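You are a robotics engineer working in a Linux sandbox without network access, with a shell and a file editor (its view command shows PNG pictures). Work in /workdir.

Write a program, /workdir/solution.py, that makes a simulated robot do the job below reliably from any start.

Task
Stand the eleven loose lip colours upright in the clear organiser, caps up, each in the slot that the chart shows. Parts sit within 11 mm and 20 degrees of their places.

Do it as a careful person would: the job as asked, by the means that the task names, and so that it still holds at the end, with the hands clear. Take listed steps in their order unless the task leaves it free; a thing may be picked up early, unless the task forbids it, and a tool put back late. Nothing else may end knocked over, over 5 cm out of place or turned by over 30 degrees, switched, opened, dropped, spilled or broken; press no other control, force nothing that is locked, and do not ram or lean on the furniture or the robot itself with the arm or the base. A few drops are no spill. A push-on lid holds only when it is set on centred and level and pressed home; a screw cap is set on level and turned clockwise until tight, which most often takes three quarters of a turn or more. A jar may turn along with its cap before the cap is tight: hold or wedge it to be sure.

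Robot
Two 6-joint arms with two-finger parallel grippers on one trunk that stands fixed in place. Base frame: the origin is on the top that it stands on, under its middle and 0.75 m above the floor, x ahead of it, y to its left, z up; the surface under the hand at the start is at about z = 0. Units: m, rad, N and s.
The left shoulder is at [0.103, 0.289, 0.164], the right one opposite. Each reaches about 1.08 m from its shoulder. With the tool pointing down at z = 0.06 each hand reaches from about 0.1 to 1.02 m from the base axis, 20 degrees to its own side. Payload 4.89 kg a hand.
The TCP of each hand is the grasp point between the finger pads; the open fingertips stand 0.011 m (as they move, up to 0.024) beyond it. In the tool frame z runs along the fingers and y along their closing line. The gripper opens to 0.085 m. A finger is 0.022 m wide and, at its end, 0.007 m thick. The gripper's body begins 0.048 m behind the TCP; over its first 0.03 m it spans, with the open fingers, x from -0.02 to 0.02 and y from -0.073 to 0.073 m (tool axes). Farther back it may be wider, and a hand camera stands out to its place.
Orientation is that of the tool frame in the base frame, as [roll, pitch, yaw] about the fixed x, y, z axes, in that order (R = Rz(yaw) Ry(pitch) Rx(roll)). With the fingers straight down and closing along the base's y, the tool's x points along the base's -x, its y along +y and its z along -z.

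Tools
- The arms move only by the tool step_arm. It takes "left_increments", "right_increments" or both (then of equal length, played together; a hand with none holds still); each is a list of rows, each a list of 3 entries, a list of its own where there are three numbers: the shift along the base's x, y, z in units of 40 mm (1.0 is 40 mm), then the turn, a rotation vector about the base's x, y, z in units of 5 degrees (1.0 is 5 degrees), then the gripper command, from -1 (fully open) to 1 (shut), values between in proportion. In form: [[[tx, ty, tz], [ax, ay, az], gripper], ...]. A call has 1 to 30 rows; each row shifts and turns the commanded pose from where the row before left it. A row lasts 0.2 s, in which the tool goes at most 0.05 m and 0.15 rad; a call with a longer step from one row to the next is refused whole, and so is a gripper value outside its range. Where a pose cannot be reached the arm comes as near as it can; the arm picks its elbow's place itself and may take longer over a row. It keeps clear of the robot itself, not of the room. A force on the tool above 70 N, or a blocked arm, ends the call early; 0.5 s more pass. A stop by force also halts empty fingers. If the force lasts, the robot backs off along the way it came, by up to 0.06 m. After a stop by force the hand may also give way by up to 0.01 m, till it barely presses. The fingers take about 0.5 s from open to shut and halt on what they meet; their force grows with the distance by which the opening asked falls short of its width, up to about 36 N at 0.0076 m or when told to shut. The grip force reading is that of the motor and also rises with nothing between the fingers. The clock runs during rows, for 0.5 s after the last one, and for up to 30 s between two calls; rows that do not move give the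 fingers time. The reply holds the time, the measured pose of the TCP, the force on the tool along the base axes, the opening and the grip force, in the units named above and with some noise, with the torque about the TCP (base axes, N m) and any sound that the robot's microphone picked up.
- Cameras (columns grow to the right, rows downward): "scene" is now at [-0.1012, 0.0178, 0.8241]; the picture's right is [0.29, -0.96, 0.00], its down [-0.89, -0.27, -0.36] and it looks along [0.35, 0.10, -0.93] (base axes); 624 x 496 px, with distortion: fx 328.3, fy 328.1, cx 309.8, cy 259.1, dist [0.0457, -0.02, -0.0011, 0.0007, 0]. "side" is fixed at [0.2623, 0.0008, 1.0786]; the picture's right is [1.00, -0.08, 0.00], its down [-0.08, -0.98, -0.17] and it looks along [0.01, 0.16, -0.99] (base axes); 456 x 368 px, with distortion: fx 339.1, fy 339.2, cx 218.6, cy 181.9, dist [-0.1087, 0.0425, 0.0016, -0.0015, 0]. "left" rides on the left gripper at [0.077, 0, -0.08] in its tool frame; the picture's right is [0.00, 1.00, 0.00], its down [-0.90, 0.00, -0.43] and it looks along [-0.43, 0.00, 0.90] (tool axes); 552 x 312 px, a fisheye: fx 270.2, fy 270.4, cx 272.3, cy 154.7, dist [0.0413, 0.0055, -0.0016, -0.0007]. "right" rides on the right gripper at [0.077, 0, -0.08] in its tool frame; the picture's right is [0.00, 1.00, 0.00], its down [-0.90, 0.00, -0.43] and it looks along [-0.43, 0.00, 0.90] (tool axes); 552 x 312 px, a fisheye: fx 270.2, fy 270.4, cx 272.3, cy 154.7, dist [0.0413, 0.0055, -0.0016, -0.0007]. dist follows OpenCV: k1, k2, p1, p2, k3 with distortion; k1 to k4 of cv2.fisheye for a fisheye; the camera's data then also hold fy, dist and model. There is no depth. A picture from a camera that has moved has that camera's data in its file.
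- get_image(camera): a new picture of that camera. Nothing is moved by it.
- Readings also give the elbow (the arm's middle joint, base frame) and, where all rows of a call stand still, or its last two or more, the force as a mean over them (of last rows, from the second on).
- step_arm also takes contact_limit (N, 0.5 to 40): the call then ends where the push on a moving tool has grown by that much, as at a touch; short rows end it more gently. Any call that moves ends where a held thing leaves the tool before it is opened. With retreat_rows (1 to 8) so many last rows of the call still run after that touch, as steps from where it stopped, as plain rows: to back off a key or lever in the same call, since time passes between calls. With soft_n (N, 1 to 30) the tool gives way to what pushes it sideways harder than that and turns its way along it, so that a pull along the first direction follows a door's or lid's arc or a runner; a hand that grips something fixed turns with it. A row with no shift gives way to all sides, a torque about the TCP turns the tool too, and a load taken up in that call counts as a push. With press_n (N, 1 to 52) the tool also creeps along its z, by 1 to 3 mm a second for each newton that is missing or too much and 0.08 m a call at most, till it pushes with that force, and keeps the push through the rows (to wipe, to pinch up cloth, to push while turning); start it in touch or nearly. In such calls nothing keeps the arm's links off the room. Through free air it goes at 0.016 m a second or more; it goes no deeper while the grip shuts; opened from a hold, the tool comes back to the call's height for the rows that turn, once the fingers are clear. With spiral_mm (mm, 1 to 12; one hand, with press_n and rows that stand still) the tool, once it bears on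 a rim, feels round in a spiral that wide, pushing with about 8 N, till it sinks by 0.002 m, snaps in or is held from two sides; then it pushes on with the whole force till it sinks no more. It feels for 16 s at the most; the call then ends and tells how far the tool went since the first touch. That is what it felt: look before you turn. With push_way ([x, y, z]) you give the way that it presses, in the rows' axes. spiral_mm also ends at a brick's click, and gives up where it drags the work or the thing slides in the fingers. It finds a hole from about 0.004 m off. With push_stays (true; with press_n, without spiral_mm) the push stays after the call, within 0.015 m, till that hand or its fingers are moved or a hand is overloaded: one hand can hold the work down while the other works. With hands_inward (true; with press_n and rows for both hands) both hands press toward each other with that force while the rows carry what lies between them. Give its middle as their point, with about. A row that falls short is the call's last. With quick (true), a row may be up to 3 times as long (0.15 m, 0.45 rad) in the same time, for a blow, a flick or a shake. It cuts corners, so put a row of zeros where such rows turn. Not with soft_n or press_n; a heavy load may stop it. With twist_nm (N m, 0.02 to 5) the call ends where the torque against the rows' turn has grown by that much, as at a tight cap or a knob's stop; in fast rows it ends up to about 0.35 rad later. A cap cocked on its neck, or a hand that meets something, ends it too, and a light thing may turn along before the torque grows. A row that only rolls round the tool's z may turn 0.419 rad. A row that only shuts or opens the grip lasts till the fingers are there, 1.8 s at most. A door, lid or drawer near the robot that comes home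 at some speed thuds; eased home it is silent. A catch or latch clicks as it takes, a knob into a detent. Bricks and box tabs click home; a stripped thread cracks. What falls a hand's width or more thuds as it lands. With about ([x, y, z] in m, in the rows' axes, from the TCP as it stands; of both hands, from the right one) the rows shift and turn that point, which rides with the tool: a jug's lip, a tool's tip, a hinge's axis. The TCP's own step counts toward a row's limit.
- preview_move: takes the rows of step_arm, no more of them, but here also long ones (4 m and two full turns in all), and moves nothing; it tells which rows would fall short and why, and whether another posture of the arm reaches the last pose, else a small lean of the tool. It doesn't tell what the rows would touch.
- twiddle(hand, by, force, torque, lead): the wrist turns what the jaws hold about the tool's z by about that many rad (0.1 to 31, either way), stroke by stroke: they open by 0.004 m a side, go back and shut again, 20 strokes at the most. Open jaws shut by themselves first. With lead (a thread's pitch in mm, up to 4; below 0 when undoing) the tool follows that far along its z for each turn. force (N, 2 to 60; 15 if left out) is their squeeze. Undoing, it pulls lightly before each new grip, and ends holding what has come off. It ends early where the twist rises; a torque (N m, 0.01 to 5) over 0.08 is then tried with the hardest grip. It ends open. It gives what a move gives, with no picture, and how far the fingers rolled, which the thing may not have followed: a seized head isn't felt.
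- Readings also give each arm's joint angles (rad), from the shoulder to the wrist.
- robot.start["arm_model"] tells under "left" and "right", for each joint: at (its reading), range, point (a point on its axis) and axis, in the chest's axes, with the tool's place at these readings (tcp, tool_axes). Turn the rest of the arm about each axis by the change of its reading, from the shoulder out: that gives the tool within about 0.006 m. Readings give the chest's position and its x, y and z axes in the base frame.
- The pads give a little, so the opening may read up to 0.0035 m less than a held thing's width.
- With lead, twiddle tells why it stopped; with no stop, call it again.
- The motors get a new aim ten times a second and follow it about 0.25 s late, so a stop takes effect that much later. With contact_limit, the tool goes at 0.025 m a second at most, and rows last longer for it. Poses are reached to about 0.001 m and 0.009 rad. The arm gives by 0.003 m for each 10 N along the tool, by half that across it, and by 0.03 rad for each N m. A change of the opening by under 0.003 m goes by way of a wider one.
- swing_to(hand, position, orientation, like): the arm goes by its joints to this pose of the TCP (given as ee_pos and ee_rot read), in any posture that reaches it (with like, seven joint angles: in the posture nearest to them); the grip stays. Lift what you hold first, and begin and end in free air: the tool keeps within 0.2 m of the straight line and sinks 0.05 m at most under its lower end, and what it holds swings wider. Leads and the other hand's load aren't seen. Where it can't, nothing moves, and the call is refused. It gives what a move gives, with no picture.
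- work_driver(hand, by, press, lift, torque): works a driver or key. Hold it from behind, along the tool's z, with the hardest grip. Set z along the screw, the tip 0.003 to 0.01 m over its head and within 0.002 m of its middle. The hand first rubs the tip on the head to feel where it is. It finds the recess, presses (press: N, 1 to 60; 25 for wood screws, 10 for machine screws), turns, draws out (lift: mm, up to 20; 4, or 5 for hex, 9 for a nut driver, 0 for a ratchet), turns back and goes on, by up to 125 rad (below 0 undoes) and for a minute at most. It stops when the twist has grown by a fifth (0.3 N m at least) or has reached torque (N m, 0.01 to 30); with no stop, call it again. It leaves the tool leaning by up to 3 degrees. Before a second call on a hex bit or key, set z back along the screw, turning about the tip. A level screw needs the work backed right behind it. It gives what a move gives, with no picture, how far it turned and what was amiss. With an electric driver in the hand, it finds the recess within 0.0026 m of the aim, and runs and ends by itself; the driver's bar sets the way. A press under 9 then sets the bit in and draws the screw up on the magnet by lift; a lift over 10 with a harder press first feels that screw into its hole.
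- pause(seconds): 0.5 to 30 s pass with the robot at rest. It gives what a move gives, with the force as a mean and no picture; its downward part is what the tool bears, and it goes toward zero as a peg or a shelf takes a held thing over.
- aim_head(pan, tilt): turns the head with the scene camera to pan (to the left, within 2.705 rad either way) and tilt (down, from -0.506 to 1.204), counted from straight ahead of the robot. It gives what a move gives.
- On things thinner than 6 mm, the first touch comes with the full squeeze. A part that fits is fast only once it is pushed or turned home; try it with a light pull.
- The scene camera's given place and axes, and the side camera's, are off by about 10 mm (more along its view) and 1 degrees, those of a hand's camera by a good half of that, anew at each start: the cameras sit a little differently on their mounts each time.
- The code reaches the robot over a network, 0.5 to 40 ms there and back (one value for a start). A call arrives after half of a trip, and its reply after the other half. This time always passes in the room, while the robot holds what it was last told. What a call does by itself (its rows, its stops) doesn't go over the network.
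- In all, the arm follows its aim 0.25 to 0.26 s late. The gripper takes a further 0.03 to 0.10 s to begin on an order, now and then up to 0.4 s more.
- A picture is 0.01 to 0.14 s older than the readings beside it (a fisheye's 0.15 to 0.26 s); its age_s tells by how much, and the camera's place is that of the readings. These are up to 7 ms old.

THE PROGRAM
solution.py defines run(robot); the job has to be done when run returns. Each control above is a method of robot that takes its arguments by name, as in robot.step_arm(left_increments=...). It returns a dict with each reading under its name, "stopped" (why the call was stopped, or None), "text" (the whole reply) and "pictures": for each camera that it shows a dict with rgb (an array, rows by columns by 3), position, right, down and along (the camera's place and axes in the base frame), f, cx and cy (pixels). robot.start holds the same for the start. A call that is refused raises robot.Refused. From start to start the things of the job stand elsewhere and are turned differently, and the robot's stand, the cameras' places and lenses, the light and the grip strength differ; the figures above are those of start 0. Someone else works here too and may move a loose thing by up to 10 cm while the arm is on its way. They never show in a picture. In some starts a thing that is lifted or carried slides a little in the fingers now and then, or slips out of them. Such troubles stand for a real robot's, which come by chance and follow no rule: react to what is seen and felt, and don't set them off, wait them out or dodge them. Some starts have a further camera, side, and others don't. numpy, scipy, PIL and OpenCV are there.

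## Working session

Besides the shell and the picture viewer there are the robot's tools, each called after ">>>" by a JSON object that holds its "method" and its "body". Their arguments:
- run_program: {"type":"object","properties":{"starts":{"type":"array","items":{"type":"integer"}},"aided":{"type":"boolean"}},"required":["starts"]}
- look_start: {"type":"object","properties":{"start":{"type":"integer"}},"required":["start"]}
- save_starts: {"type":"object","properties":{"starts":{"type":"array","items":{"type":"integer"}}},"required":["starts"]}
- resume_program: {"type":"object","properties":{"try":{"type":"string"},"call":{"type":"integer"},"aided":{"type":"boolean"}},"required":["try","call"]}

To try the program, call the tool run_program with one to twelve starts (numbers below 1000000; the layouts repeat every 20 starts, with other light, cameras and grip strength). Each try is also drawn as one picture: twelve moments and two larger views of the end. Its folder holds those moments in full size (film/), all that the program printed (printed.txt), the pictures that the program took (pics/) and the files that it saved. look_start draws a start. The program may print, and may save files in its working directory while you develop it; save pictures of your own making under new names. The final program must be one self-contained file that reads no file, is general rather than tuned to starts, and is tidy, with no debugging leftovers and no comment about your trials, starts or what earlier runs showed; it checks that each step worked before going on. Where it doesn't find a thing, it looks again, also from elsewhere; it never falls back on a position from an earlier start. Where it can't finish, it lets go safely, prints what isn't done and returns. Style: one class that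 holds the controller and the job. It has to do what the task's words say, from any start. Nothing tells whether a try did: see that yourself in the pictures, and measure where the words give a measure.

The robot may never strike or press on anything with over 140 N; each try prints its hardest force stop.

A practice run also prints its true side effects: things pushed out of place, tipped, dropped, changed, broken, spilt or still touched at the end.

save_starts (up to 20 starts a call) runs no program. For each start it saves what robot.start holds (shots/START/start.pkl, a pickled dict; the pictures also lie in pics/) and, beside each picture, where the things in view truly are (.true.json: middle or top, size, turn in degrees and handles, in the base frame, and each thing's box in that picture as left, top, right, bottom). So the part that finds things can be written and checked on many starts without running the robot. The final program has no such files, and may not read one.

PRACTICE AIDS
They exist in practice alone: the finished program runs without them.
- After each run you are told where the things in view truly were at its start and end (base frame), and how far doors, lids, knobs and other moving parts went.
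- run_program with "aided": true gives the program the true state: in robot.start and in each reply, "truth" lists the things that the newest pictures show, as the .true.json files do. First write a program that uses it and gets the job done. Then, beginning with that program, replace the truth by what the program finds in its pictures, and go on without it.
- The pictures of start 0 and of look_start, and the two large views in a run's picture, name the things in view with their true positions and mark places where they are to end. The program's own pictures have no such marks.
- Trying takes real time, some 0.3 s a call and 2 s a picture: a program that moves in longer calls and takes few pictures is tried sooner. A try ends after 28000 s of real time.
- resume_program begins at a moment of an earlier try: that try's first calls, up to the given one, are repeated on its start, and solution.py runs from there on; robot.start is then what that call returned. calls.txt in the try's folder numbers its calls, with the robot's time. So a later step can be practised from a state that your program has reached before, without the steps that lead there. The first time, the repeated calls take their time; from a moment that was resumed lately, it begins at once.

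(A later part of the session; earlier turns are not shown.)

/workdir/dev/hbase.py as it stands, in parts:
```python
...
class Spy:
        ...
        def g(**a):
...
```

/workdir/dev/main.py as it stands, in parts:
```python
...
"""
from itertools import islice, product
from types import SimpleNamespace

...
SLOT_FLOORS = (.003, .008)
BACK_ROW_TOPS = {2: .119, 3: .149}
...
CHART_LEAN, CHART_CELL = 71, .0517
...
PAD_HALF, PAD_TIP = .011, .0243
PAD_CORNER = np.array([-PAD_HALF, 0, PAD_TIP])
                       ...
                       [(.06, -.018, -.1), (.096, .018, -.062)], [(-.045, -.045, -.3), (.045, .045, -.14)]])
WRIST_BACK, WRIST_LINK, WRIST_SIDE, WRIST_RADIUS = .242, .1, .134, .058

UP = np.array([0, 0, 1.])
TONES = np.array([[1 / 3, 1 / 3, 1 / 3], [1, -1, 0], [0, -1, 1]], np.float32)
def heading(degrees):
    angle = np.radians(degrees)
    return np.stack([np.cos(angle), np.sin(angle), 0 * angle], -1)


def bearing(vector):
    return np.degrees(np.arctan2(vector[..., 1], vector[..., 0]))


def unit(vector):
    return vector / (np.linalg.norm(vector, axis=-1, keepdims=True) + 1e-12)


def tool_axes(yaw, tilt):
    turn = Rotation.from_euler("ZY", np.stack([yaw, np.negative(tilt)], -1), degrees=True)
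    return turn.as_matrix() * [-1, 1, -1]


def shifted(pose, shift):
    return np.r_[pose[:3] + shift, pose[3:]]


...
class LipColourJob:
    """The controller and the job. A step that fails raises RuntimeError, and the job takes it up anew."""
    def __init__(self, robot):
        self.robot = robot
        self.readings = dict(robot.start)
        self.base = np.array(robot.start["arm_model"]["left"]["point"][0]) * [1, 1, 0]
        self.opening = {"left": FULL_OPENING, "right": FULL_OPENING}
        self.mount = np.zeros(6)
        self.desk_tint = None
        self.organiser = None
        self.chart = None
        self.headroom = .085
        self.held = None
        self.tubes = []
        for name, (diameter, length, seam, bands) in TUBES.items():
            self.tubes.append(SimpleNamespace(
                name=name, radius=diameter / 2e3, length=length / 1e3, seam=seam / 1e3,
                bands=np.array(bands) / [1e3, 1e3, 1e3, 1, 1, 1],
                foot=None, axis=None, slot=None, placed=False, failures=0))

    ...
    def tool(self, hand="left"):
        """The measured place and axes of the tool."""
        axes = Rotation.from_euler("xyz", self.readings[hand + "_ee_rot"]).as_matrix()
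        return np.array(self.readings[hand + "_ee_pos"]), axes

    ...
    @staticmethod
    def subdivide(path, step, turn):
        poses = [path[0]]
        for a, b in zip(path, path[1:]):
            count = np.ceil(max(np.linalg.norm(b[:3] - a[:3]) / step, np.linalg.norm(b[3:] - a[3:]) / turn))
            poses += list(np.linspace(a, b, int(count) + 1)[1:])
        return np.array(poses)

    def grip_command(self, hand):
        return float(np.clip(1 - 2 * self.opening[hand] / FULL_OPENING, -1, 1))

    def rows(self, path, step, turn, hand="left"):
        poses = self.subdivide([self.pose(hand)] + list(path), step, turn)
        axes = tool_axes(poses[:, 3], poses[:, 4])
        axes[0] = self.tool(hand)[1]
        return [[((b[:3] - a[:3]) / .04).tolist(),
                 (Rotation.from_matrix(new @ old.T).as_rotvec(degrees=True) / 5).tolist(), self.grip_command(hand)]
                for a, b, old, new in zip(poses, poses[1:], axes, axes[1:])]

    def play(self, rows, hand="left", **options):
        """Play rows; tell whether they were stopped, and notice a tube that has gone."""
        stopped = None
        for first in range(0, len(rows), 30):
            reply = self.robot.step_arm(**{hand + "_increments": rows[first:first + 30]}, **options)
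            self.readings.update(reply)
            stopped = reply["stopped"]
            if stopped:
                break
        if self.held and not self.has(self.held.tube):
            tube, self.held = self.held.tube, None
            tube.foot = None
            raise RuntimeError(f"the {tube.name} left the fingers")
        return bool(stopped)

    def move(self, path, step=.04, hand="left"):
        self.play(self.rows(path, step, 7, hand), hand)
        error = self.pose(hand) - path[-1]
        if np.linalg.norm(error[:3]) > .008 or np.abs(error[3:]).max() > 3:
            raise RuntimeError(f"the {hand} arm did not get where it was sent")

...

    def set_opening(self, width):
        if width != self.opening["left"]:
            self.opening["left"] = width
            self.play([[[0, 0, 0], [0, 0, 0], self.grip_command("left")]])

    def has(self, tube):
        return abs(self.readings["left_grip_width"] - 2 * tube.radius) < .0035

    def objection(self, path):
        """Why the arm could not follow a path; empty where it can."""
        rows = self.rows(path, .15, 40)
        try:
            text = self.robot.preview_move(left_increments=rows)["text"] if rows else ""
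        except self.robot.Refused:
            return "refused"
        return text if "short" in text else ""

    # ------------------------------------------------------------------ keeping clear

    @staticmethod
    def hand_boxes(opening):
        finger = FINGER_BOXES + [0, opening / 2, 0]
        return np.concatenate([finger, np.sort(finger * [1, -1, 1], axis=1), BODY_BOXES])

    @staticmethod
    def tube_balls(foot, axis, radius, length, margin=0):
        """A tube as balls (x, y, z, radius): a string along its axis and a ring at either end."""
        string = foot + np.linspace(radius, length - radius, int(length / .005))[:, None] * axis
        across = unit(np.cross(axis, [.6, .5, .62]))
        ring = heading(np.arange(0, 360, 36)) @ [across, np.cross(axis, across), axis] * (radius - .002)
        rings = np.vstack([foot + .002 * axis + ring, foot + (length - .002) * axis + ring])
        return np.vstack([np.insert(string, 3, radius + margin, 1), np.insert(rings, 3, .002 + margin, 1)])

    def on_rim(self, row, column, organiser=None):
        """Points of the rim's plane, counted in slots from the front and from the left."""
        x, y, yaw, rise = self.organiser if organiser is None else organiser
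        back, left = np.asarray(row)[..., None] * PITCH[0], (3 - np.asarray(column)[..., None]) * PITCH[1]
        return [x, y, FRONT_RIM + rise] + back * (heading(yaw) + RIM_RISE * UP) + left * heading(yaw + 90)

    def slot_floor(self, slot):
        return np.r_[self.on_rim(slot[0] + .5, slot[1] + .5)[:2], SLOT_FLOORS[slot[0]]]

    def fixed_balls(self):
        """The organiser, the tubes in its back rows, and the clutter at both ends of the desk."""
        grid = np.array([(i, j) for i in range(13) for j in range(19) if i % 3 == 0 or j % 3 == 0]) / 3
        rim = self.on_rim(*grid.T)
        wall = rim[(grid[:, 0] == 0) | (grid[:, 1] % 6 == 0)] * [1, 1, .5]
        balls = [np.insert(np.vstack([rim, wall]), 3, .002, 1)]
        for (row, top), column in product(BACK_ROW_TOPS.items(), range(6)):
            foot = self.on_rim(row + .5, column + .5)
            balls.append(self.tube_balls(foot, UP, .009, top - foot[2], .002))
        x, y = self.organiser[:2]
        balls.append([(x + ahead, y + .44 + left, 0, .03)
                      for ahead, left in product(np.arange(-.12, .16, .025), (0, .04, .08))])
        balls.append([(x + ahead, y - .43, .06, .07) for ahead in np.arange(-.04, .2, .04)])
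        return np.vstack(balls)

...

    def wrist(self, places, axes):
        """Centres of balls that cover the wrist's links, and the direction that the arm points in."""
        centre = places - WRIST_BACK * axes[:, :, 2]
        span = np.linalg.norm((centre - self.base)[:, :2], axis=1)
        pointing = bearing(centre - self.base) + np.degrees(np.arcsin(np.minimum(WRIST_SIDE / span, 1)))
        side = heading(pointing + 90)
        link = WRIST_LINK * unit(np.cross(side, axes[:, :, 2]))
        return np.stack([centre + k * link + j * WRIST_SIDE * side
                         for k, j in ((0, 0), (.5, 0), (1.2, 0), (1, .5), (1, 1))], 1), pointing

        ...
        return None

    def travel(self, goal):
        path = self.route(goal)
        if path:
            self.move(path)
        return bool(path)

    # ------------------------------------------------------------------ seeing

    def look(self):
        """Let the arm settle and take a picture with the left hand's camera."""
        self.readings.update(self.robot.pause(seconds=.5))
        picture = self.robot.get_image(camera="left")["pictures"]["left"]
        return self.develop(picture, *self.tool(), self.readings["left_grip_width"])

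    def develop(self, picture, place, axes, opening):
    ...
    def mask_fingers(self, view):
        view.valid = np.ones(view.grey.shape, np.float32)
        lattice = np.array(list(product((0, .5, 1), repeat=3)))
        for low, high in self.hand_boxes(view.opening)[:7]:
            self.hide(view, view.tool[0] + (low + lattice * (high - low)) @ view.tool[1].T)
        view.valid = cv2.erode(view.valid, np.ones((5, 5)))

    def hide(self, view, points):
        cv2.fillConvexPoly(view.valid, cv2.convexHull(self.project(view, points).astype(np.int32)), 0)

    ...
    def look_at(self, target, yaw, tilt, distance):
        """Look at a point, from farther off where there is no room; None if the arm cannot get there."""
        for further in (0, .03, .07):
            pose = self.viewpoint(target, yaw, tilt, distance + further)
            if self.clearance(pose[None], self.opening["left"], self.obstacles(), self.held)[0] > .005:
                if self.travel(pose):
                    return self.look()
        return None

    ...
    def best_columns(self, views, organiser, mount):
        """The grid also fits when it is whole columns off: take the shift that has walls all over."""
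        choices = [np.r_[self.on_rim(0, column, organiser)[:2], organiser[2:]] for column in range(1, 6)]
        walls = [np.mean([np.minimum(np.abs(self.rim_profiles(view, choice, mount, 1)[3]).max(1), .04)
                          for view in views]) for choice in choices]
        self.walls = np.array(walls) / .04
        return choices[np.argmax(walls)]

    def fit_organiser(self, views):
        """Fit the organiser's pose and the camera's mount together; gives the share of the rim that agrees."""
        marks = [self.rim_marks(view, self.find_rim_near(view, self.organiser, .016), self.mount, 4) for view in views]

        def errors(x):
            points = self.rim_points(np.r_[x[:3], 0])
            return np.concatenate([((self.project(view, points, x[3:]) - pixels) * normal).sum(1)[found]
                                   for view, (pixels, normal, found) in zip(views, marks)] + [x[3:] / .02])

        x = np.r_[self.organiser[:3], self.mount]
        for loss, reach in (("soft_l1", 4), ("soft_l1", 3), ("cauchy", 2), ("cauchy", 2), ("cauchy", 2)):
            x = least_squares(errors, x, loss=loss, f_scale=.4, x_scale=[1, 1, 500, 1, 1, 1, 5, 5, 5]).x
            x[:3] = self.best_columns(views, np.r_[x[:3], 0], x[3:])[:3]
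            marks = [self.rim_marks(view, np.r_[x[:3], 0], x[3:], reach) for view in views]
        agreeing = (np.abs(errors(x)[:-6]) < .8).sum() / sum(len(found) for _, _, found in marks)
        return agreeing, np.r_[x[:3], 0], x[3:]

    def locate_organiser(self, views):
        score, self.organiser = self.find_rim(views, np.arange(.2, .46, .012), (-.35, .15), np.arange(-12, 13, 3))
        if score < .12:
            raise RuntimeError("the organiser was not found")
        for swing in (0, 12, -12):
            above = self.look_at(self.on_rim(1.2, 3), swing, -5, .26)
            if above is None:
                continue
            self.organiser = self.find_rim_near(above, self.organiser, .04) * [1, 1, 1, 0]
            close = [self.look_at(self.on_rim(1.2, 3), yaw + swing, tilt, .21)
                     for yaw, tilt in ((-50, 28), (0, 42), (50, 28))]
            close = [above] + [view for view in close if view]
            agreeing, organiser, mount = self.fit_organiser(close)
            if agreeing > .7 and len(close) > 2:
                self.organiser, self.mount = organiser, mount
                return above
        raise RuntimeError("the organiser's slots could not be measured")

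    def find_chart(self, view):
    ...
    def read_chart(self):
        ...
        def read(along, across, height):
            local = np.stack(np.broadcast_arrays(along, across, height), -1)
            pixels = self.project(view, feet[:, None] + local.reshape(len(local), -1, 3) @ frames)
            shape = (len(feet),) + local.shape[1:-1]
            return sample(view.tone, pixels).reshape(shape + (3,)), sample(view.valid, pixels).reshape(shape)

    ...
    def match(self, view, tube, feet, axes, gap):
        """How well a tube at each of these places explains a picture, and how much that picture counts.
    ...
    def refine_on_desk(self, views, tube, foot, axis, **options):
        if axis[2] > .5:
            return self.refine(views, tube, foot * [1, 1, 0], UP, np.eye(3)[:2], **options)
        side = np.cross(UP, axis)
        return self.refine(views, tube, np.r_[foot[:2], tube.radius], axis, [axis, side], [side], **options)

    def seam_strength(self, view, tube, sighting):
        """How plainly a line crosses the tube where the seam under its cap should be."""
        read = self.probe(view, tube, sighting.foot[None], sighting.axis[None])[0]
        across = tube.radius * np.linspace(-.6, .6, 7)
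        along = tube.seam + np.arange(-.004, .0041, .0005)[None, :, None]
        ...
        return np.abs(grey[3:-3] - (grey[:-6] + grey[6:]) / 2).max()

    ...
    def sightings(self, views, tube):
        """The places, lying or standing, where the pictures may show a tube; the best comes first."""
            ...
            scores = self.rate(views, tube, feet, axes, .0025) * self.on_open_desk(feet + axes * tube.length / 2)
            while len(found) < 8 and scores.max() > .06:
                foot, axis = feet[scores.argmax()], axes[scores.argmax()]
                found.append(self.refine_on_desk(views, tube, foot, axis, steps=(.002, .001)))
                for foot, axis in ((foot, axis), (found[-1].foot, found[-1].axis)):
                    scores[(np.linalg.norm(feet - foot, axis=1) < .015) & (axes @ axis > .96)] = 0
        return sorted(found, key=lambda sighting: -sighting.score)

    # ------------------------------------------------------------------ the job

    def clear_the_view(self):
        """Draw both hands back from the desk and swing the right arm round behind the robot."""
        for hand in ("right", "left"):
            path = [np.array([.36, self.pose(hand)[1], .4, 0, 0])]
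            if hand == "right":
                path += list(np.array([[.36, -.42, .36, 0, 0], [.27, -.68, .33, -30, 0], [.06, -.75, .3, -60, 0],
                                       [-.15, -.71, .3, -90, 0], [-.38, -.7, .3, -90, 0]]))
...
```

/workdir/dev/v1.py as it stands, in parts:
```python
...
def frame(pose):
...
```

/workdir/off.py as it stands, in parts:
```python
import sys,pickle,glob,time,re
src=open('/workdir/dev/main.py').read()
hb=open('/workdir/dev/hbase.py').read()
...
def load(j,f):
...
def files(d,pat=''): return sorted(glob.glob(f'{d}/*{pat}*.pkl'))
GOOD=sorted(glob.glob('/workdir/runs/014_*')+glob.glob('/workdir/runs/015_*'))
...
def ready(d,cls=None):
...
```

View /workdir/tmp/a.png

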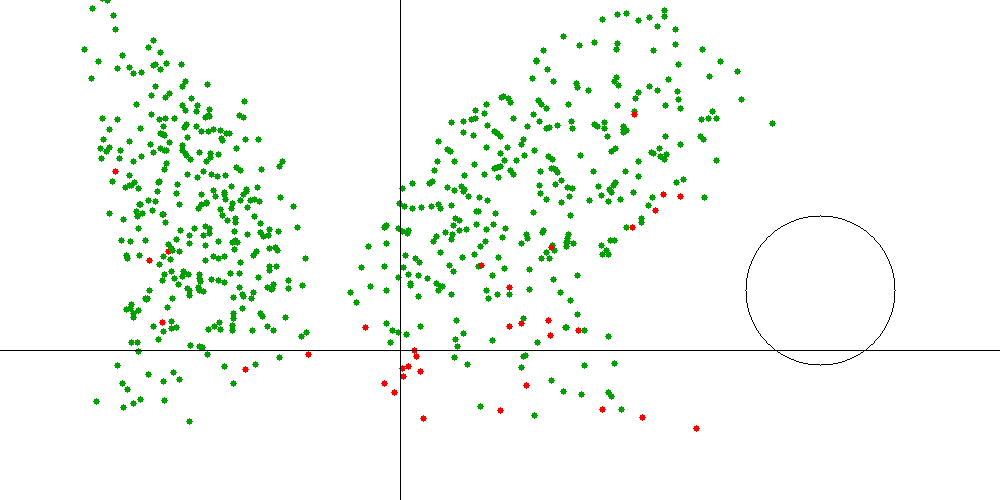

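```bash
cd /workdir && cp dev/main.py tmp/main_before_job.py && python - <<'E'
s=open('dev/main.py').read()
def swap(a,b,new):
    global s
    i=s.index(a); k=s.index(b,i) if b else len(s)
    s=s[:i]+new+s[k:]

s=s.replace("from itertools import islice, product\n","from copy import copy\nfrom functools import lru_cache\nfrom itertools import islice, product\n")
s=s.replace("UP = np.array([0, 0, 1.])","""# Free play of the open fingers round a tube, and the lengths of rows for free, close and feeling moves.
GRIP_PLAY, RELEASE_PLAY = .012, .004
BRISK, CAREFUL, FEELING = .035, .01, .0015
# Places where a tube may be laid for the grip on its cap (ahead and left of the organiser), and places
# on which the search for a missing tube looks.
STAGES = list(product((.05, .07, .025, -.02), (.19, .24, .15, .29)))
SEARCH_SPOTS = [(-.09, .28), (-.09, .06), (-.09, -.16), (.03, .22), (-.22, .14), (-.22, -.1), (.03, -.2), (-.02, 0)]
SEAT_YAWS = np.arange(-80, 81, 5.)

UP = np.array([0, 0, 1.])""")
s=s.replace("foot=None, axis=None, slot=None, placed=False, failures=0))","foot=None, axis=None, slot=None, placed=False, ruled_out=[], failures=0))")
s=s.replace("        self.held = None\n        self.tubes = []","        self.held = None\n        self.tubes = []")

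swap("    def rows(self","    def play(self",'''    def rows(self, path, step, turn, hand="left"):
        poses = self.subdivide([self.pose(hand)] + list(path), step, turn)
        axes = tool_axes(poses[:, 3], poses[:, 4])
        axes[0] = self.tool(hand)[1]
        return [[((b[:3] - a[:3]) / .04).tolist(),
                 (Rotation.from_matrix(new @ old.T).as_rotvec(degrees=True) / 5).tolist(), self.grip_command(hand)]
                for a, b, old, new in zip(poses, poses[1:], axes, axes[1:])]

''')
swap("    def subdivide(path","    def grip_command",'''    def subdivide(path, step, turn):
        """Poses in small steps along a path, with a rest at each corner."""
        poses = []
        for a, b in zip(path, path[1:]):
            count = np.ceil(max(np.linalg.norm(b[:3] - a[:3]) / step, np.linalg.norm(b[3:] - a[3:]) / turn))
            poses += list(np.linspace(a, b, int(count) + 1)) if count else []
        return np.array(poses or path[:1])

''')
swap("    def move(self","    def set_opening",'''    def move(self, path, step=BRISK, hand="left"):
        self.play(self.rows(path, step, 7, hand), hand)
        error = self.pose(hand) - path[-1]
        if np.linalg.norm(error[:3]) > .008 or np.abs(error[3:]).max() > 3:
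            raise RuntimeError(f"the {hand} arm did not get where it was sent")

    def slide(self, *legs, **options):
        """Shift the tool without turning it; each leg is a shift and the length of its rows."""
        rows = []
        for shift, step in legs:
            count = max(int(np.ceil(np.linalg.norm(shift) / step)), 1)
            rows += [[(shift / count / .04).tolist(), [0, 0, 0], self.grip_command("left")]] * count
        return self.play(rows, **options)

''')
swap("    def objection(self","    # ------------------------------------------------------------------ keeping clear",'''    def objection(self, path):
        """Why the arm could not follow a path; empty where it can."""
        rows = next((rows for rows in (self.rows(path, step, 300 * step) for step in (.03, .05, .08, .15, .3))
                     if len(rows) <= 30), None)
        try:
            text = self.robot.preview_move(left_increments=rows)["text"] if rows else ""
        except self.robot.Refused:
            return "refused"
        return text if "short" in text else ""

''')
swap("    def wrist(self","    # ------------------------------------------------------------------ seeing",'''    def wrist(self, poses):
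        """Centres of balls that cover the wrist's links, and the direction that the arm points in."""
        along = tool_axes(poses[:, 3], poses[:, 4])[:, :, 2]
        centre = poses[:, :3] - WRIST_BACK * along
        span = np.linalg.norm((centre - self.base)[:, :2], axis=1)
        pointing = bearing(centre - self.base) + np.degrees(np.arcsin(np.minimum(WRIST_SIDE / span, 1)))
        side = heading(pointing + 90)
        link = WRIST_LINK * unit(np.cross(side, along))
        return np.stack([centre + k * link + j * WRIST_SIDE * side
                         for k, j in ((0, 0), (.5, 0), (1.2, 0), (1, .5), (1, 1))], 1), pointing

    def reach(self, poses):
        """Roughly how far each pose is inside the arm's reach: off both bases and the post between them,
        short of full stretch and of the wrist's end stop."""
        centres, pointing = self.wrist(poses)
        own, other, post = [np.linalg.norm(centres[..., :2] - axis, axis=2)
                            for axis in (self.base[:2], self.base[:2] * [1, -1], POST)]
        return np.min([own[:, 0] - .21 - .5 * np.maximum(.33 - centres[:, 0, 2], 0), other.min(1) - .11,
                       post.min(1) - .1, .81 - own[:, -1], (170 - np.abs(poses[:, 3] - pointing)) / 500], 0)

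    def clearance(self, poses, opening, balls, held=None, floor=-1):
        """For each pose, how far the hand, the wrist and a held tube stay from the balls, the chart and a floor."""
        places, axes = poses[:, :3], tool_axes(poses[:, 3], poses[:, 4])
        boxes = self.hand_boxes(opening)
        gaps = np.full(len(poses), .03)
        local = (balls[None, :, :3] - places[:, None]) @ axes
        for low, high in boxes:
            pose, ball = np.nonzero(np.abs(local[..., 2] - (low[2] + high[2]) / 2)
                                    < (high[2] - low[2]) / 2 + balls[:, 3] + .03)
            outside = np.maximum(low - local[pose, ball], local[pose, ball] - high)
            distance = np.linalg.norm(np.maximum(outside, 0), axis=1) + np.minimum(outside.max(1), 0)
            np.minimum.at(gaps, pose, distance - balls[ball, 3])
        centres = self.wrist(poses)[0]
        radii = np.full(centres.shape[1], WRIST_RADIUS)
        if held:
            own = self.tube_balls(held.foot, held.axis, held.tube.radius, held.tube.length)
            centres = np.hstack([centres, places[:, None] + own[:, :3] @ axes.transpose(0, 2, 1)])
            radii = np.r_[radii, own[:, 3]]
        apart = np.array([(cdist(group, balls[:, :3]) - balls[:, 3]).min(1) for group in centres])
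        gaps = np.minimum(gaps, (apart - radii).min(1))
        corners = np.array([corner for box in boxes for corner in product(*box.T)])
        points = np.hstack([centres, places[:, None] + corners @ axes.transpose(0, 2, 1)])
        radii = np.r_[radii, np.zeros(len(corners))]
        x, y, yaw = self.chart[:3] if self.chart is not None else self.organiser[:3] + [.125, 0, 0]
        facing = np.cos(np.radians(CHART_LEAN)) * UP - np.sin(np.radians(CHART_LEAN)) * heading(yaw)
        gaps = np.minimum(gaps, ((points - [x, y, 0]) @ facing - radii).min(1) - .008)
        return np.minimum(gaps, (points[..., 2] - radii).min(1) - floor)

    def room(self, poses, opening, balls, held=None, floor=-1):
        """The clearance of poses, or -1 for those out of reach."""
        poses = np.array(poses)
        return np.where(self.reach(poses) > 0, self.clearance(poses, opening, balls, held, floor), -1)

    def finger_gap(self):
        return 2 * self.held.tube.radius if self.held else self.opening["left"]

    def is_clear(self, path, balls):
        """A path has to keep 8 mm from everything, though near its ends it may be as close as they are."""
        poses = self.subdivide(path, .008, 4)
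        reach = self.reach(poses)
        if reach.min() < min(reach[0], reach[-1], 0) - .002:
            return False
        gaps = self.clearance(poses, self.finger_gap(), balls, self.held, self.headroom)
        travel = np.r_[0, np.cumsum(np.linalg.norm(np.diff(poses, axis=0) * [1, 1, 1, .002, .002], axis=1))]
        needed = np.minimum(gaps[0] + .05 * np.maximum(travel - .02, 0), max(gaps[-1], 0) + .05 * (travel[-1] - travel))
        return (gaps >= np.minimum(needed, .008) - .001).all()

    def route(self, goal, then=()):
        """The lowest clear way to a pose, from which the arm can go on through the poses given; or None."""
        here, balls, lane = self.pose(), self.obstacles(), self.organiser[0] - .06
        direct = []
        for lift, detour in product((0, .02, .045, .08, .13, .2), range(4)):
            height = max(here[2], goal[2]) + lift
            first, last = shifted(here, (height - here[2]) * UP), shifted(goal, (height - goal[2]) * UP)
            middle = (first + last) / 2
            between = ([], [np.r_[first[:3], middle[3], last[4]]], [np.r_[lane, middle[1:]]],
                       [np.r_[lane, first[1:]], np.r_[lane, last[1:]]])[detour]
            direct.append([first] + between + [last, goal])
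        roundabout = [[shifted(here, lift * UP), np.r_[.32, y, .24, here[3], 0], np.r_[.32, y, .24, goal[3], 0],
                       shifted(goal, lift * UP), goal] for lift, y in product((.06, .12), (0, .12))]
        for paths in (direct, roundabout):
            for path in islice((path for path in paths if self.is_clear([here] + path, balls)), 2):
                objection = self.objection(path + list(then))
                if not objection:
                    return path
                if "no clear posture" in objection:
                    return None
        return None

    def travel(self, goal, then=()):
        path = self.route(goal, then)
        if path:
            self.move(path)
        return bool(path)

''')
s=s.replace("WRIST_BACK, WRIST_LINK, WRIST_SIDE, WRIST_RADIUS = .242, .1, .134, .058\n","WRIST_BACK, WRIST_LINK, WRIST_SIDE, WRIST_RADIUS = .242, .1, .134, .058\nPOST = np.array([-.08, 0])\n")
s=s.replace('''            if self.clearance(pose[None], self.opening["left"], self.obstacles(), self.held)[0] > .005:
                if self.travel(pose):
                    return self.look()
''','''            if self.room([pose], self.finger_gap(), self.obstacles(), self.held, self.headroom)[0] > .005:
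                return self.look() if self.travel(pose) else None
''')
s=s.replace("        self.walls = np.array(walls) / .04\n        return choices[np.argmax(walls)]","        return max(walls) / .04, choices[np.argmax(walls)]")
s=s.replace("            x[:3] = self.best_columns(views, np.r_[x[:3], 0], x[3:])[:3]\n","            walls, organiser = self.best_columns(views, np.r_[x[:3], 0], x[3:])\n            x[:3] = organiser[:3]\n")
s=s.replace("        return agreeing, np.r_[x[:3], 0], x[3:]","        return agreeing > .6 and walls > .91, organiser, x[3:]")
s=s.replace('''"""Fit the organiser's pose and the camera's mount together; gives the share of the rim that agrees."""''','''"""Fit the organiser's pose and the camera's mount together; first tells whether the fit is sound."""''')
s=s.replace("            agreeing, organiser, mount = self.fit_organiser(close)\n            if agreeing > .7 and len(close) > 2:","            sound, organiser, mount = self.fit_organiser(close)\n            if sound and len(close) > 2:")

swap("    # ------------------------------------------------------------------ the job",None,'''    def unobstructed(self, view):
        """The picture without the fingers and the organiser."""
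        view = copy(view)
        self.mask_fingers(view)
        balls = [self.organiser_balls()] + [self.balls_of(tube) for tube in self.tubes if tube.placed]
        self.hide(view, np.vstack(balls)[:, :3])
        return view

    @staticmethod
    def overlap(tube, place, other, other_place):
        lines = [where.foot + np.linspace(which.radius, which.length - which.radius, 20)[:, None] * where.axis
                 for which, where in ((tube, place), (other, other_place))]
        return cdist(*lines).min() < .6 * (tube.radius + other.radius)

    def is_gone(self, views, tube):
        in_sight = sum(self.match(view, tube, tube.foot[None], tube.axis[None], .001)[1][0] for view in views) > .4
        return in_sight and self.refine_on_desk(views, tube, tube.foot, tube.axis, steps=(.002, .001)).score < .25

    def identify(self, views, least):
        """Find the missing tubes in these pictures, and those that are no longer where they were."""
        views = [self.unobstructed(view) for view in views]
        loose = [tube for tube in self.tubes if not tube.placed]
        sought = [tube for tube in loose if tube.foot is None or self.is_gone(views, tube)]
        known = [tube for tube in loose if not any(tube is other for other in sought)]
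        places, best = [], {}
        for row, tube in enumerate(sought):
            for seen in self.sightings(views, tube):
                if (seen.score < least or any(self.overlap(tube, seen, other, other) for other in known)
                        or any(np.linalg.norm(seen.middle - middle) < .015 for middle in tube.ruled_out)):
                    continue
                column = next((k for k, place in enumerate(places) if self.overlap(tube, seen, *place)), len(places))
                if column == len(places):
                    places.append((tube, seen))
                best.setdefault((row, column), seen)
        scores = np.zeros((len(sought), len(places)))
        for cell, seen in best.items():
            scores[cell] = seen.score
        for cell in zip(*linear_sum_assignment(-scores)):
            if cell in best:
                sought[cell[0]].foot, sought[cell[0]].axis = best[cell].foot, best[cell].axis

    def missing(self):
        return [tube for tube in self.tubes if tube.foot is None]

    def search(self, views=()):
        """Look over the desk, nearest places first, until no tube is missing."""
        views, self.headroom = list(views), HIGH_HEADROOM
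        spots = sorted((np.r_[self.organiser[:2] + spot, 0] for spot in SEARCH_SPOTS),
                       key=lambda spot: np.linalg.norm(spot - self.tool()[0]))
        try:
            for spot in spots:
                if not self.missing():
                    return
                view = self.look_at(spot, 0, -15, .27) or self.look_at(spot, 0, -35, .3)
                if view:
                    views.append(view)
                    self.identify(views, .3)
            self.identify(views, .22)
            for tube in self.missing():
                tube.ruled_out = []
        finally:
            self.headroom = LOW_HEADROOM

    def close_views(self, tube):
        """One picture from above for a lying tube; two from different sides for a standing one."""
        middle, views, sides = tube.foot + tube.axis * tube.length / 2, [], []
        if tube.axis[2] > .5:
            angles = [(yaw, tilt) for tilt in (45, 15) for yaw in (-40, 40, 0, 80, -80, 115, -125)]
        else:
            angles = [tuple(pose[3:]) for pose in self.cap_grips(tube)[:1] + self.body_grips(tube)[:6]]
            angles += [(0, -20), (-60, -40), (0, -45), (-120, 0)]
        for yaw, tilt in dict.fromkeys(angles):
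            view = self.look_at(middle, yaw, tilt, .19) if all(abs(yaw - side) > 35 for side in sides) else None
            if view:
                views, sides = views + [view], sides + [yaw]
                if len(views) > (tube.axis[2] > .5):
                    break
        return views

    def inspect(self, tube):
        """Measure a tube from close by, following it if it has moved, and make sure which end is its cap."""
        for _ in range(3):
            middle, standing = tube.foot + tube.axis * tube.length / 2, tube.axis[2] > .5
            views = self.close_views(tube)
            if not views:
                raise RuntimeError(f"the {tube.name} cannot be seen from close by")
            tube.foot, ruled_out, tube.ruled_out = None, tube.ruled_out, []
            self.identify(views, .3)
            tube.ruled_out = ruled_out
            if tube.foot is None:
                tube.ruled_out.append(middle)
                raise RuntimeError(f"the {tube.name} is not where it was")
            seen = self.refine_on_desk(views, tube, tube.foot, tube.axis)
            if seen.axis[2] < .5:
                turned = self.refine_on_desk(views, tube, seen.foot + tube.length * seen.axis, -seen.axis)
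                if turned.score > .7 * seen.score:
                    seen = max(seen, turned, key=lambda place: self.seam_strength(views[0], tube, place))
            tube.foot, tube.axis = seen.foot, seen.axis
            if np.linalg.norm(seen.middle - middle) < .025 and (seen.axis[2] > .5) == standing:
                return
        raise RuntimeError(f"the {tube.name} does not keep still")

    # ------------------------------------------------------------------ gripping

    @staticmethod
    def cap_hold(tube):
        """A tube in the tool frame, at 45 degrees, with the pads' corners just below its top and past its axis."""
        axis, forward = unit(np.array([-1., 0, -1])), unit(np.array([-1., 0, 1]))
        foot = PAD_CORNER - min(.007, tube.radius - .001) * forward - (tube.length - .008) * axis
        return SimpleNamespace(tube=tube, foot=foot, axis=axis)

    @staticmethod
    def body_hold(tube, share, tilt, way):
        """A lying tube in the tool frame, held at a share of its length with the fingertips just off the desk."""
        ahead, _, up = tool_axes(0, tilt)
        tip = np.array([PAD_HALF * np.sign(tilt), 0, PAD_TIP])
        foot = tip + (tube.radius - .0014) * up - share * tube.length * way * ahead
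        return SimpleNamespace(tube=tube, foot=foot, axis=way * ahead)

    @staticmethod
    def pose_for(hold, foot, axis, yaw):
        """The pose at this yaw in which a held tube lies along the axis given."""
        tilt = np.degrees(np.arctan2(-hold.axis[0], -hold.axis[2]) - np.arctan2(axis @ heading(yaw), axis[2]))
        length = hold.tube.length
        return np.r_[foot + length * axis - tool_axes(yaw, tilt) @ (hold.foot + length * hold.axis), yaw, tilt]

    def lying_pose(self, hold, foot, axis):
        yaw = bearing(-np.sign(hold.axis[0]) * axis)
        return max((self.pose_for(hold, foot, axis, yaw + turn) for turn in (0, -360)),
                   key=lambda pose: self.reach(pose[None])[0])

    def best_grips(self, tube, poses, costs):
        """The poses at which the open hand has room, the roomiest and cheapest first."""
        room = self.room(poses, 2 * tube.radius + GRIP_PLAY, self.obstacles(but=tube))
        order = np.argsort(np.array(costs) + 3 * np.exp(-room.clip(-.01) / .002))
        return [poses[k] for k in order if room[k] > .001]

    def cap_grips(self, tube):
        hold = self.cap_hold(tube)
        if tube.axis[2] > .5:
            yaws = np.arange(-185, 130, 15)
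            poses = np.array([self.pose_for(hold, tube.foot, tube.axis, yaw) for yaw in yaws])
            return self.best_grips(tube, poses, np.abs(yaws + 20) / 100 + np.exp(-self.reach(poses).clip(0) / .02))
        if not 30 < bearing(tube.axis) < 125:
            return []
        return self.best_grips(tube, [self.lying_pose(hold, tube.foot, tube.axis)], [0])

    def body_grips(self, tube):
        styles = list(product((.5, .35, .65, .2, .8, .08, .92), (0, -20, 20, -40, 40), (-1, 1)))
        poses = np.array([self.lying_pose(self.body_hold(tube, *style), tube.foot, tube.axis) for style in styles])
        costs = [4 * abs(share - .5) + abs(tilt) / 40 for share, tilt, _ in styles]
        return self.best_grips(tube, poses,
                               costs + np.abs(poses[:, 3] + 40) / 200 + np.exp(-self.reach(poses).clip(0) / .01))

    def take(self, tube, poses):
        """Grip a tube at the first of these poses that the arm can get to; tells whether there was one."""
        for pose in poses[:8]:
            retreat = -.035 * tool_axes(*pose[3:])[:, 2] if tube.axis[2] > .5 else .026 * UP
            if self.travel(shifted(pose, retreat), then=[pose]):
                break
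        else:
            return False
        if not self.slide((pose[:3] + .25 * retreat - self.tool()[0], .005), contact_limit=3):
            self.slide((pose[:3] - self.tool()[0], .003), contact_limit=3)
        if np.linalg.norm(pose[:3] - self.tool()[0]) < .003:
            self.set_opening(0)
            if self.has(tube):
                place, axes = self.tool()
                self.held = SimpleNamespace(tube=tube, foot=(tube.foot - place) @ axes * [1, 0, 1],
                                            axis=unit(tube.axis @ axes * [1, 0, 1]))
                tube.placed = False
                return True
            self.set_opening(2 * tube.radius + GRIP_PLAY)
        self.slide((retreat, CAREFUL))
        raise RuntimeError(f"the fingers did not get hold of the {tube.name}")

    def held_place(self):
        """The foot and the axis of the held tube in the base frame."""
        place, axes = self.tool()
        return place + axes @ self.held.foot, axes @ self.held.axis

    def let_go(self, play, retreat):
        tube, self.held = self.held.tube, None
        self.set_opening(2 * tube.radius + play)
        self.slide((.5 * retreat, .005), (.5 * retreat, CAREFUL))

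    def lay_down(self):
        """Lay the held tube on a free part of the desk, turned so that its cap can be taken."""
        tube, balls = self.held.tube, self.obstacles()
        places = [(np.r_[self.organiser[:2] + spot, tube.radius] - tube.length / 2 * heading(turn), heading(turn))
                  for spot, turn in product(STAGES, (75, 90, 55))]
        poses = [self.lying_pose(self.held, *place) for place in places]
        opening = 2 * tube.radius + GRIP_PLAY
        here = self.room(poses, opening, balls, self.held)
        then = self.room([self.lying_pose(self.cap_hold(tube), *place) for place in places], opening, balls)
        order = np.argsort(-np.minimum(here, .02) - np.minimum(then, .012), kind="stable")
        for k in [k for k in order if here[k] > .004][:8]:
            if self.travel(shifted(poses[k], .03 * UP), then=[poses[k]]):
                break
        else:
            raise RuntimeError(f"there is no place to lay the {tube.name} down")
        if not self.slide((poses[k][:3] + .004 * UP - self.tool()[0], .004), contact_limit=2):
            self.slide((-.007 * UP, FEELING), contact_limit=2)
        tube.foot, tube.axis = places[k]
        self.let_go(GRIP_PLAY, .03 * UP)

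    # ------------------------------------------------------------------ filling the slots

    def seats(self, hold):
        return np.array([self.pose_for(hold, self.slot_floor(hold.tube.slot), UP, yaw) for yaw in SEAT_YAWS])

    def seat_room(self, seats, tube, balls):
        """The room that the hand has at each seat, on its way down to it and as it lets go and backs off."""
        back = -tool_axes(seats[:, 3], seats[:, 4])[:, :, 2]
        shifts = [0 * back] + [way * length for way in (back, 0 * back + UP) for length in (.012, .03)]
        poses = np.vstack([seats + np.pad(shift, ((0, 0), (0, 2))) for shift in shifts])
        return self.room(poses, 2 * tube.radius + RELEASE_PLAY, balls).reshape(len(shifts), -1).min(0)

    def plan_order(self):
        """The order that leaves the fingers most room between the tubes, with standing ones early."""
        filled = [self.tube_balls(self.slot_floor(tube.slot), UP, tube.radius, tube.length) for tube in self.tubes]
        rooms = []
        for tube in self.tubes:
            seats = self.seats(self.cap_hold(tube))
            rooms.append(np.array([self.seat_room(seats, tube, balls) for balls in filled + [self.fixed_balls()]]))
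            rooms[-1][-1, self.reach(seats) < .025] = -.01
        standing = {k for k, tube in enumerate(self.tubes) if tube.foot is not None and tube.axis[2] > .5}

        @lru_cache(maxsize=None)
        def best(done):
            choices = []
            for k in set(range(len(self.tubes))) - done:
                cost, rest = best(done | {k})
                room = rooms[k][[*done, -1]].min(0).max()
                choices.append((cost + np.exp(-room / .002) + .05 * len(standing - done - {k}), (k,) + rest))
            return min(choices, default=(0, ()))

        self.tubes = [self.tubes[k] for k in best(frozenset())[1]]

    def entries(self):
        """Ways into the held tube's slot, best first: a pose in the open, one over the slot, and the seat."""
        tube, balls = self.held.tube, self.obstacles()
        seats = self.seats(self.held)
        room = self.seat_room(seats, tube, balls)
        rise = self.on_rim(tube.slot[0] + 1, 0)[2] + .005 - SLOT_FLOORS[tube.slot[0]]
        cost = np.exp(-room.clip(-.01) / .003) + .3 * np.exp(-self.reach(seats).clip(0) / .02)
        for k in [k for k in np.argsort(cost + np.abs(SEAT_YAWS + 20) / 2000) if room[k] > -.001][:8]:
            over = shifted(seats[k], rise * UP)
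            shifts = [.04 * heading(way) for way in (180, 135, -135, 90, -90)] + list(np.arange(1, 8)[:, None] * .015 * UP)
            for shift in shifts:
                way = self.subdivide([shifted(over, shift), over], .004, 4)
                gaps = self.room(way, 2 * tube.radius, balls, self.held)
                if gaps[0] > .008 and gaps.min() > min(gaps[-1], .004) - .001:
                    yield way[0], over, seats[k], room[k]
                    break

    def foot_to(self, point, step, **options):
        return self.slide((point - self.held_place()[0], step), **options)

    def lower_into_slot(self):
        """Feel the held tube down to its slot's floor; where it meets a wall, try a little to the side."""
        slot = self.held.tube.slot
        floor, front, back = self.slot_floor(slot), self.on_rim(slot[0], 0)[2], self.on_rim(slot[0] + 1, 0)[2]
        aim, sideways = floor * [1, 1, 0], iter((1, -2, 3, -4, 2, 0, 0))
        for _ in range(7):
            for _ in range(4):
                if np.linalg.norm((self.held_place()[0] - aim)[:2]) < .0004:
                    break
                self.foot_to(aim + (back + .004) * UP, CAREFUL)
            for height, step in ((back - .003, .002), (front - .003, .002), (floor[2] + .003, .003), (-.006, FEELING)):
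                if self.foot_to(aim + height * UP, step, contact_limit=2.5):
                    break
            height = self.held_place()[0][2]
            if height < front - .006:
                return
            self.slide(((back + .004 - height) * UP, .005))
            if front + .002 < height < back - .002:
                aim = aim + .0012 * next(sideways) * heading(self.organiser[2] + 90)
            else:
                aim = aim + .0012 * np.sign(front + back - 2 * height) * heading(self.organiser[2])
        raise RuntimeError(f"the {self.held.tube.name} does not go into its slot")

    def insert(self):
        tube = self.held.tube
        for gate, over, seat, room in self.entries():
            if self.travel(gate, then=[over, seat]):
                break
        else:
            raise RuntimeError(f"there is no way to the slot of the {tube.name}")
        self.check_hold(self.look())
        self.move([over], CAREFUL)
        self.lower_into_slot()
        tube.foot, tube.axis, tube.placed = self.slot_floor(tube.slot), UP, True
        self.let_go(RELEASE_PLAY + 2 * np.clip(room - .002, 0, .004), -.05 * self.tool()[1][:, 2])
        self.check_slot(self.look(), tube)

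    def check_hold(self, view):
        pass

    def check_slot(self, view, tube):
        pass

    # ------------------------------------------------------------------ the job

    def clear_the_view(self):
        """Draw both hands back from the desk and swing the right arm round behind the robot."""
        for hand in ("right", "left"):
            path = [np.array([.36, self.pose(hand)[1], .4, 0, 0])]
            if hand == "right":
                path += list(np.array([[.36, -.42, .36, 0, 0], [.27, -.68, .33, -30, 0], [.06, -.75, .3, -60, 0],
                                       [-.15, -.71, .3, -90, 0], [-.38, -.7, .3, -90, 0]]))
            self.move(path, hand=hand)

    def take_stock(self):
        """Find the organiser, read the chart and find the loose tubes."""
        views = []
        for y in (.17, -.03, -.23):
            self.move([np.array([.28, y, .23, 0, -12])])
            views.append(self.look())
        views.append(self.locate_organiser(views))
        self.read_chart()
        views += filter(None, [self.look_at(np.r_[self.organiser[:2] + SEARCH_SPOTS[3], 0], 0, -5, .3)])
        self.identify(views, .25)
        self.search(views)
        self.plan_order()

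    def put_away(self, tube):
        self.opening["left"] = 2 * tube.radius + GRIP_PLAY
        for _ in range(3):
            self.inspect(tube)
            if self.take(tube, self.cap_grips(tube)):
                return self.insert()
            if tube.axis[2] > .5 or not self.take(tube, self.body_grips(tube)):
                break
            self.lay_down()
        raise RuntimeError(f"the fingers have no room at the {tube.name}")

    def run(self):
        self.clear_the_view()
        self.take_stock()
        while True:
            waiting = [tube for tube in self.tubes if not tube.placed and tube.failures < 4]
            if not waiting:
                break
            tube = min(waiting, key=lambda tube: tube.failures // 2)
            try:
                if self.held:
                    self.lay_down()
                if tube.foot is None:
                    self.search()
                if tube.foot is None:
                    raise RuntimeError(f"the {tube.name} was not found")
                self.put_away(tube)
            except RuntimeError as trouble:
                print("Trouble:", trouble)
                tube.failures += 1


def run(robot):
    LipColourJob(robot).run()
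''')
s=s.replace("self.headroom = .085","self.headroom = HIGH_HEADROOM")
s=s.replace("SEAT_YAWS = ","# How high the hand keeps over the desk while a tube may stand unseen on it, and otherwise.\nHIGH_HEADROOM, LOW_HEADROOM = .085, .02\nSEAT_YAWS = ")
swap("    def fixed_balls(self","    def wrist(self",'''    def balls_of(self, tube, margin=0):
        return self.tube_balls(tube.foot, tube.axis, tube.radius, tube.length, margin)

    def organiser_balls(self):
        """The organiser and the tubes in its back rows."""
        grid = np.array([(i, j) for i in range(13) for j in range(19) if i % 3 == 0 or j % 3 == 0]) / 3
        rim = self.on_rim(*grid.T)
        wall = rim[(grid[:, 0] == 0) | (grid[:, 1] % 6 == 0)] * [1, 1, .5]
        balls = [np.insert(np.vstack([rim, wall]), 3, .002, 1)]
        for (row, top), column in product(BACK_ROW_TOPS.items(), range(6)):
            foot = self.on_rim(row + .5, column + .5)
            balls.append(self.tube_balls(foot, UP, .009, top - foot[2], .002))
        return np.vstack(balls)

    def fixed_balls(self):
        """The organiser and the clutter at both ends of the desk."""
        x, y = self.organiser[:2]
        books = [(x + ahead, y + .44 + left, 0, .03) for ahead, left in product(np.arange(-.12, .16, .025), (0, .04, .08))]
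        toys = [(x + ahead, y - .43, .06, .07) for ahead in np.arange(-.04, .2, .04)]
        return np.vstack([self.organiser_balls(), books, toys])

    def obstacles(self, but=None):
        return np.vstack([self.fixed_balls()] + [
            self.balls_of(tube, 0 if tube.placed else .004 if tube.axis[2] > .5 else .001) for tube in self.tubes
            if tube.foot is not None and tube is not but and not (self.held and tube is self.held.tube)])

''')
open('dev/main.py','w').write(s)
E
cat > t.py <<'E'
from off import *
np.set_printoptions(linewidth=250,precision=1,suppress=True)
for d in (GOOD[0],GOOD[3],GOOD[7]):
    j=ready(d); F=files(d); V=[load(j,f) for f in F[:4]+[F[9]]]; v=load(j,F[8]); j.chart=j.find_chart(v)[1]
    for t,s in zip(j.tubes,[(0,5),(0,0),(0,2),(0,1),(1,5),(1,4),(1,3),(1,2),(1,1),(1,0),(0,4)]): t.slot=s
    t0=time.time(); j.identify(V,.25); t1=time.time(); j.plan_order(); print(d[-7:],j.organiser,[t.name for t in j.missing()],'%.1f %.1f'%(t1-t0,time.time()-t1))
    for t in j.tubes:
        t0=time.time(); g=j.cap_grips(t) if t.axis[2]>.5 else j.body_grips(t); j.held=j.cap_hold(t); e=next(j.entries(),None); j.held=None
        print('  %-7s'%t.name.split()[0],len(g),g[0][3:] if g else None,e and ('yaw',e[2][3],'room %.1f'%(e[3]*1e3),(e[0]-e[1])[:3]*1e3,'reach %.3f'%j.reach(e[0][None])[0]),'%.1f'%(time.time()-t0))
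        t.foot,t.axis,t.placed=j.slot_floor(t.slot),UP,True
E
python t.py
```

```text
start16 [ 0.3 -0.1  0.5  0. ] [] 15.5 2.4
  red     10 [40. 45.] ('yaw', np.float64(-20.0), 'room 24.9', array([-40.,   0.,   0.]), 'reach 0.076') 0.2
  yellow  0 None ('yaw', np.float64(-20.0), 'room 24.0', array([-40.,   0.,   0.]), 'reach 0.077') 0.3
  pale    44 [-10.6   0. ] ('yaw', np.float64(-65.0), 'room 5.8', array([-40.,   0.,   0.]), 'reach 0.134') 0.4
  black   15 [-20.  45.] ('yaw', np.float64(-80.0), 'room 11.2', array([-40.,   0.,   0.]), 'reach 0.119') 0.2
  lilac   44 [3.6 0. ] ('yaw', np.float64(5.0), 'room 9.9', array([  0., -40.,   0.]), 'reach 0.113') 0.5
  grey    66 [6. 0.] ('yaw', np.float64(-40.0), 'room 1.7', array([-40.,   0.,   0.]), 'reach 0.128') 0.5
  rose    56 [-1.2  0. ] ('yaw', np.float64(-40.0), 'room 3.3', array([-40.,   0.,   0.]), 'reach 0.130') 0.5
  mauve   70 [13.1  0. ] ('yaw', np.float64(-25.0), 'room 2.1', array([ 0.,  0., 75.]), 'reach 0.137') 0.6
  cherry  45 [-4.9  0. ] ('yaw', np.float64(-20.0), 'room 9.3', array([-40.,   0.,   0.]), 'reach 0.073') 0.4
  coral   58 [-8.4  0. ] ('yaw', np.float64(-30.0), 'room 2.2', array([ 0.,  0., 75.]), 'reach 0.151') 0.6
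  nude    42 [-6.  0.] ('yaw', np.float64(-15.0), 'room 8.6', array([ 0., 40.,  0.]), 'reach 0.141') 0.5
start23 [ 0.3 -0.1  0.8  0. ] [] 15.1 3.2
  red     11 [10. 45.] ('yaw', np.float64(-20.0), 'room 24.8', array([-40.,   0.,   0.]), 'reach 0.034') 0.3
  yellow  15 [ -4.1 -20. ] ('yaw', np.float64(-25.0), 'room 27.3', array([-40.,   0.,   0.]), 'reach 0.049') 0.4
  pale    47 [-3.1  0. ] ('yaw', np.float64(-65.0), 'room 5.9', array([-40.,   0.,   0.]), 'reach 0.114') 0.4
  black   14 [-50.  45.] ('yaw', np.float64(-80.0), 'room 11.3', array([-40.,   0.,   0.]), 'reach 0.092') 0.3
  lilac   40 [2.4 0. ] ('yaw', np.float64(5.0), 'room 9.9', array([  0., -40.,   0.]), 'reach 0.089') 0.5
  grey    44 [-1.2  0. ] ('yaw', np.float64(-40.0), 'room 1.6', array([-40.,   0.,   0.]), 'reach 0.087') 0.4
  rose    48 [-1.2  0. ] ('yaw', np.float64(-40.0), 'room 3.2', array([-40.,   0.,   0.]), 'reach 0.091') 0.4
  mauve   68 [1.1 0. ] ('yaw', np.float64(-25.0), 'room 2.1', array([ 0.,  0., 75.]), 'reach 0.097') 0.6
  cherry  40 [-16.9   0. ] ('yaw', np.float64(-20.0), 'room 9.3', array([-40.,   0.,   0.]), 'reach 0.031') 0.4
  coral   49 [-4.8  0. ] ('yaw', np.float64(-30.0), 'room 2.2', array([ 0.,  0., 75.]), 'reach 0.114') 0.5
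  nude    42 [-0.  0.] ('yaw', np.float64(-15.0), 'room 8.5', array([ 0., 40.,  0.]), 'reach 0.108') 0.4
start28 [ 0.3 -0.2  0.2  0. ] [] 18.7 3.3
  red     16 [-20.  45.] ('yaw', np.float64(-20.0), 'room 25.0', array([-40.,   0.,   0.]), 'reach 0.091') 0.3
  pale    49 [-9.1  0. ] ('yaw', np.float64(0.0), 'room 22.0', array([-40.,   0.,   0.]), 'reach 0.062') 0.5
  black   19 [-20.  45.] ('yaw', np.float64(-80.0), 'room 11.1', array([-40.,   0.,   0.]), 'reach 0.161') 0.3
  coral   58 [-3.6  0. ] ('yaw', np.float64(0.0), 'room 7.4', array([ 0.,  0., 75.]), 'reach 0.118') 0.6
  mauve   70 [-3.7  0. ] ('yaw', np.float64(35.0), 'room 2.9', array([-40.,   0.,   0.]), 'reach 0.089') 0.4
  yellow  38 [-1.4  0. ] ('yaw', np.float64(45.0), 'room 3.1', array([-40.,   0.,   0.]), 'reach 0.067') 0.4
  rose    70 [-7.2  0. ] ('yaw', np.float64(35.0), 'room 3.6', array([-40.,   0.,   0.]), 'reach 0.068') 0.4
  grey    70 [6. 0.] ('yaw', np.float64(35.0), 'room 2.3', array([-40.,   0.,   0.]), 'reach 0.051') 0.4
  lilac   70 [-26.4   0. ] ('yaw', np.float64(40.0), 'room 1.5', array([  0., -40.,   0.]), 'reach 0.059') 0.5
  nude    41 [-1.  0.] ('yaw', np.float64(-15.0), 'room 8.6', array([ 0., 40.,  0.]), 'reach 0.127') 0.4
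  cherry  46 [-12.   0.] ('yaw', np.float64(-20.0), 'room 9.4', array([-40.,   0.,   0.]), 'reach 0.081') 0.3
```

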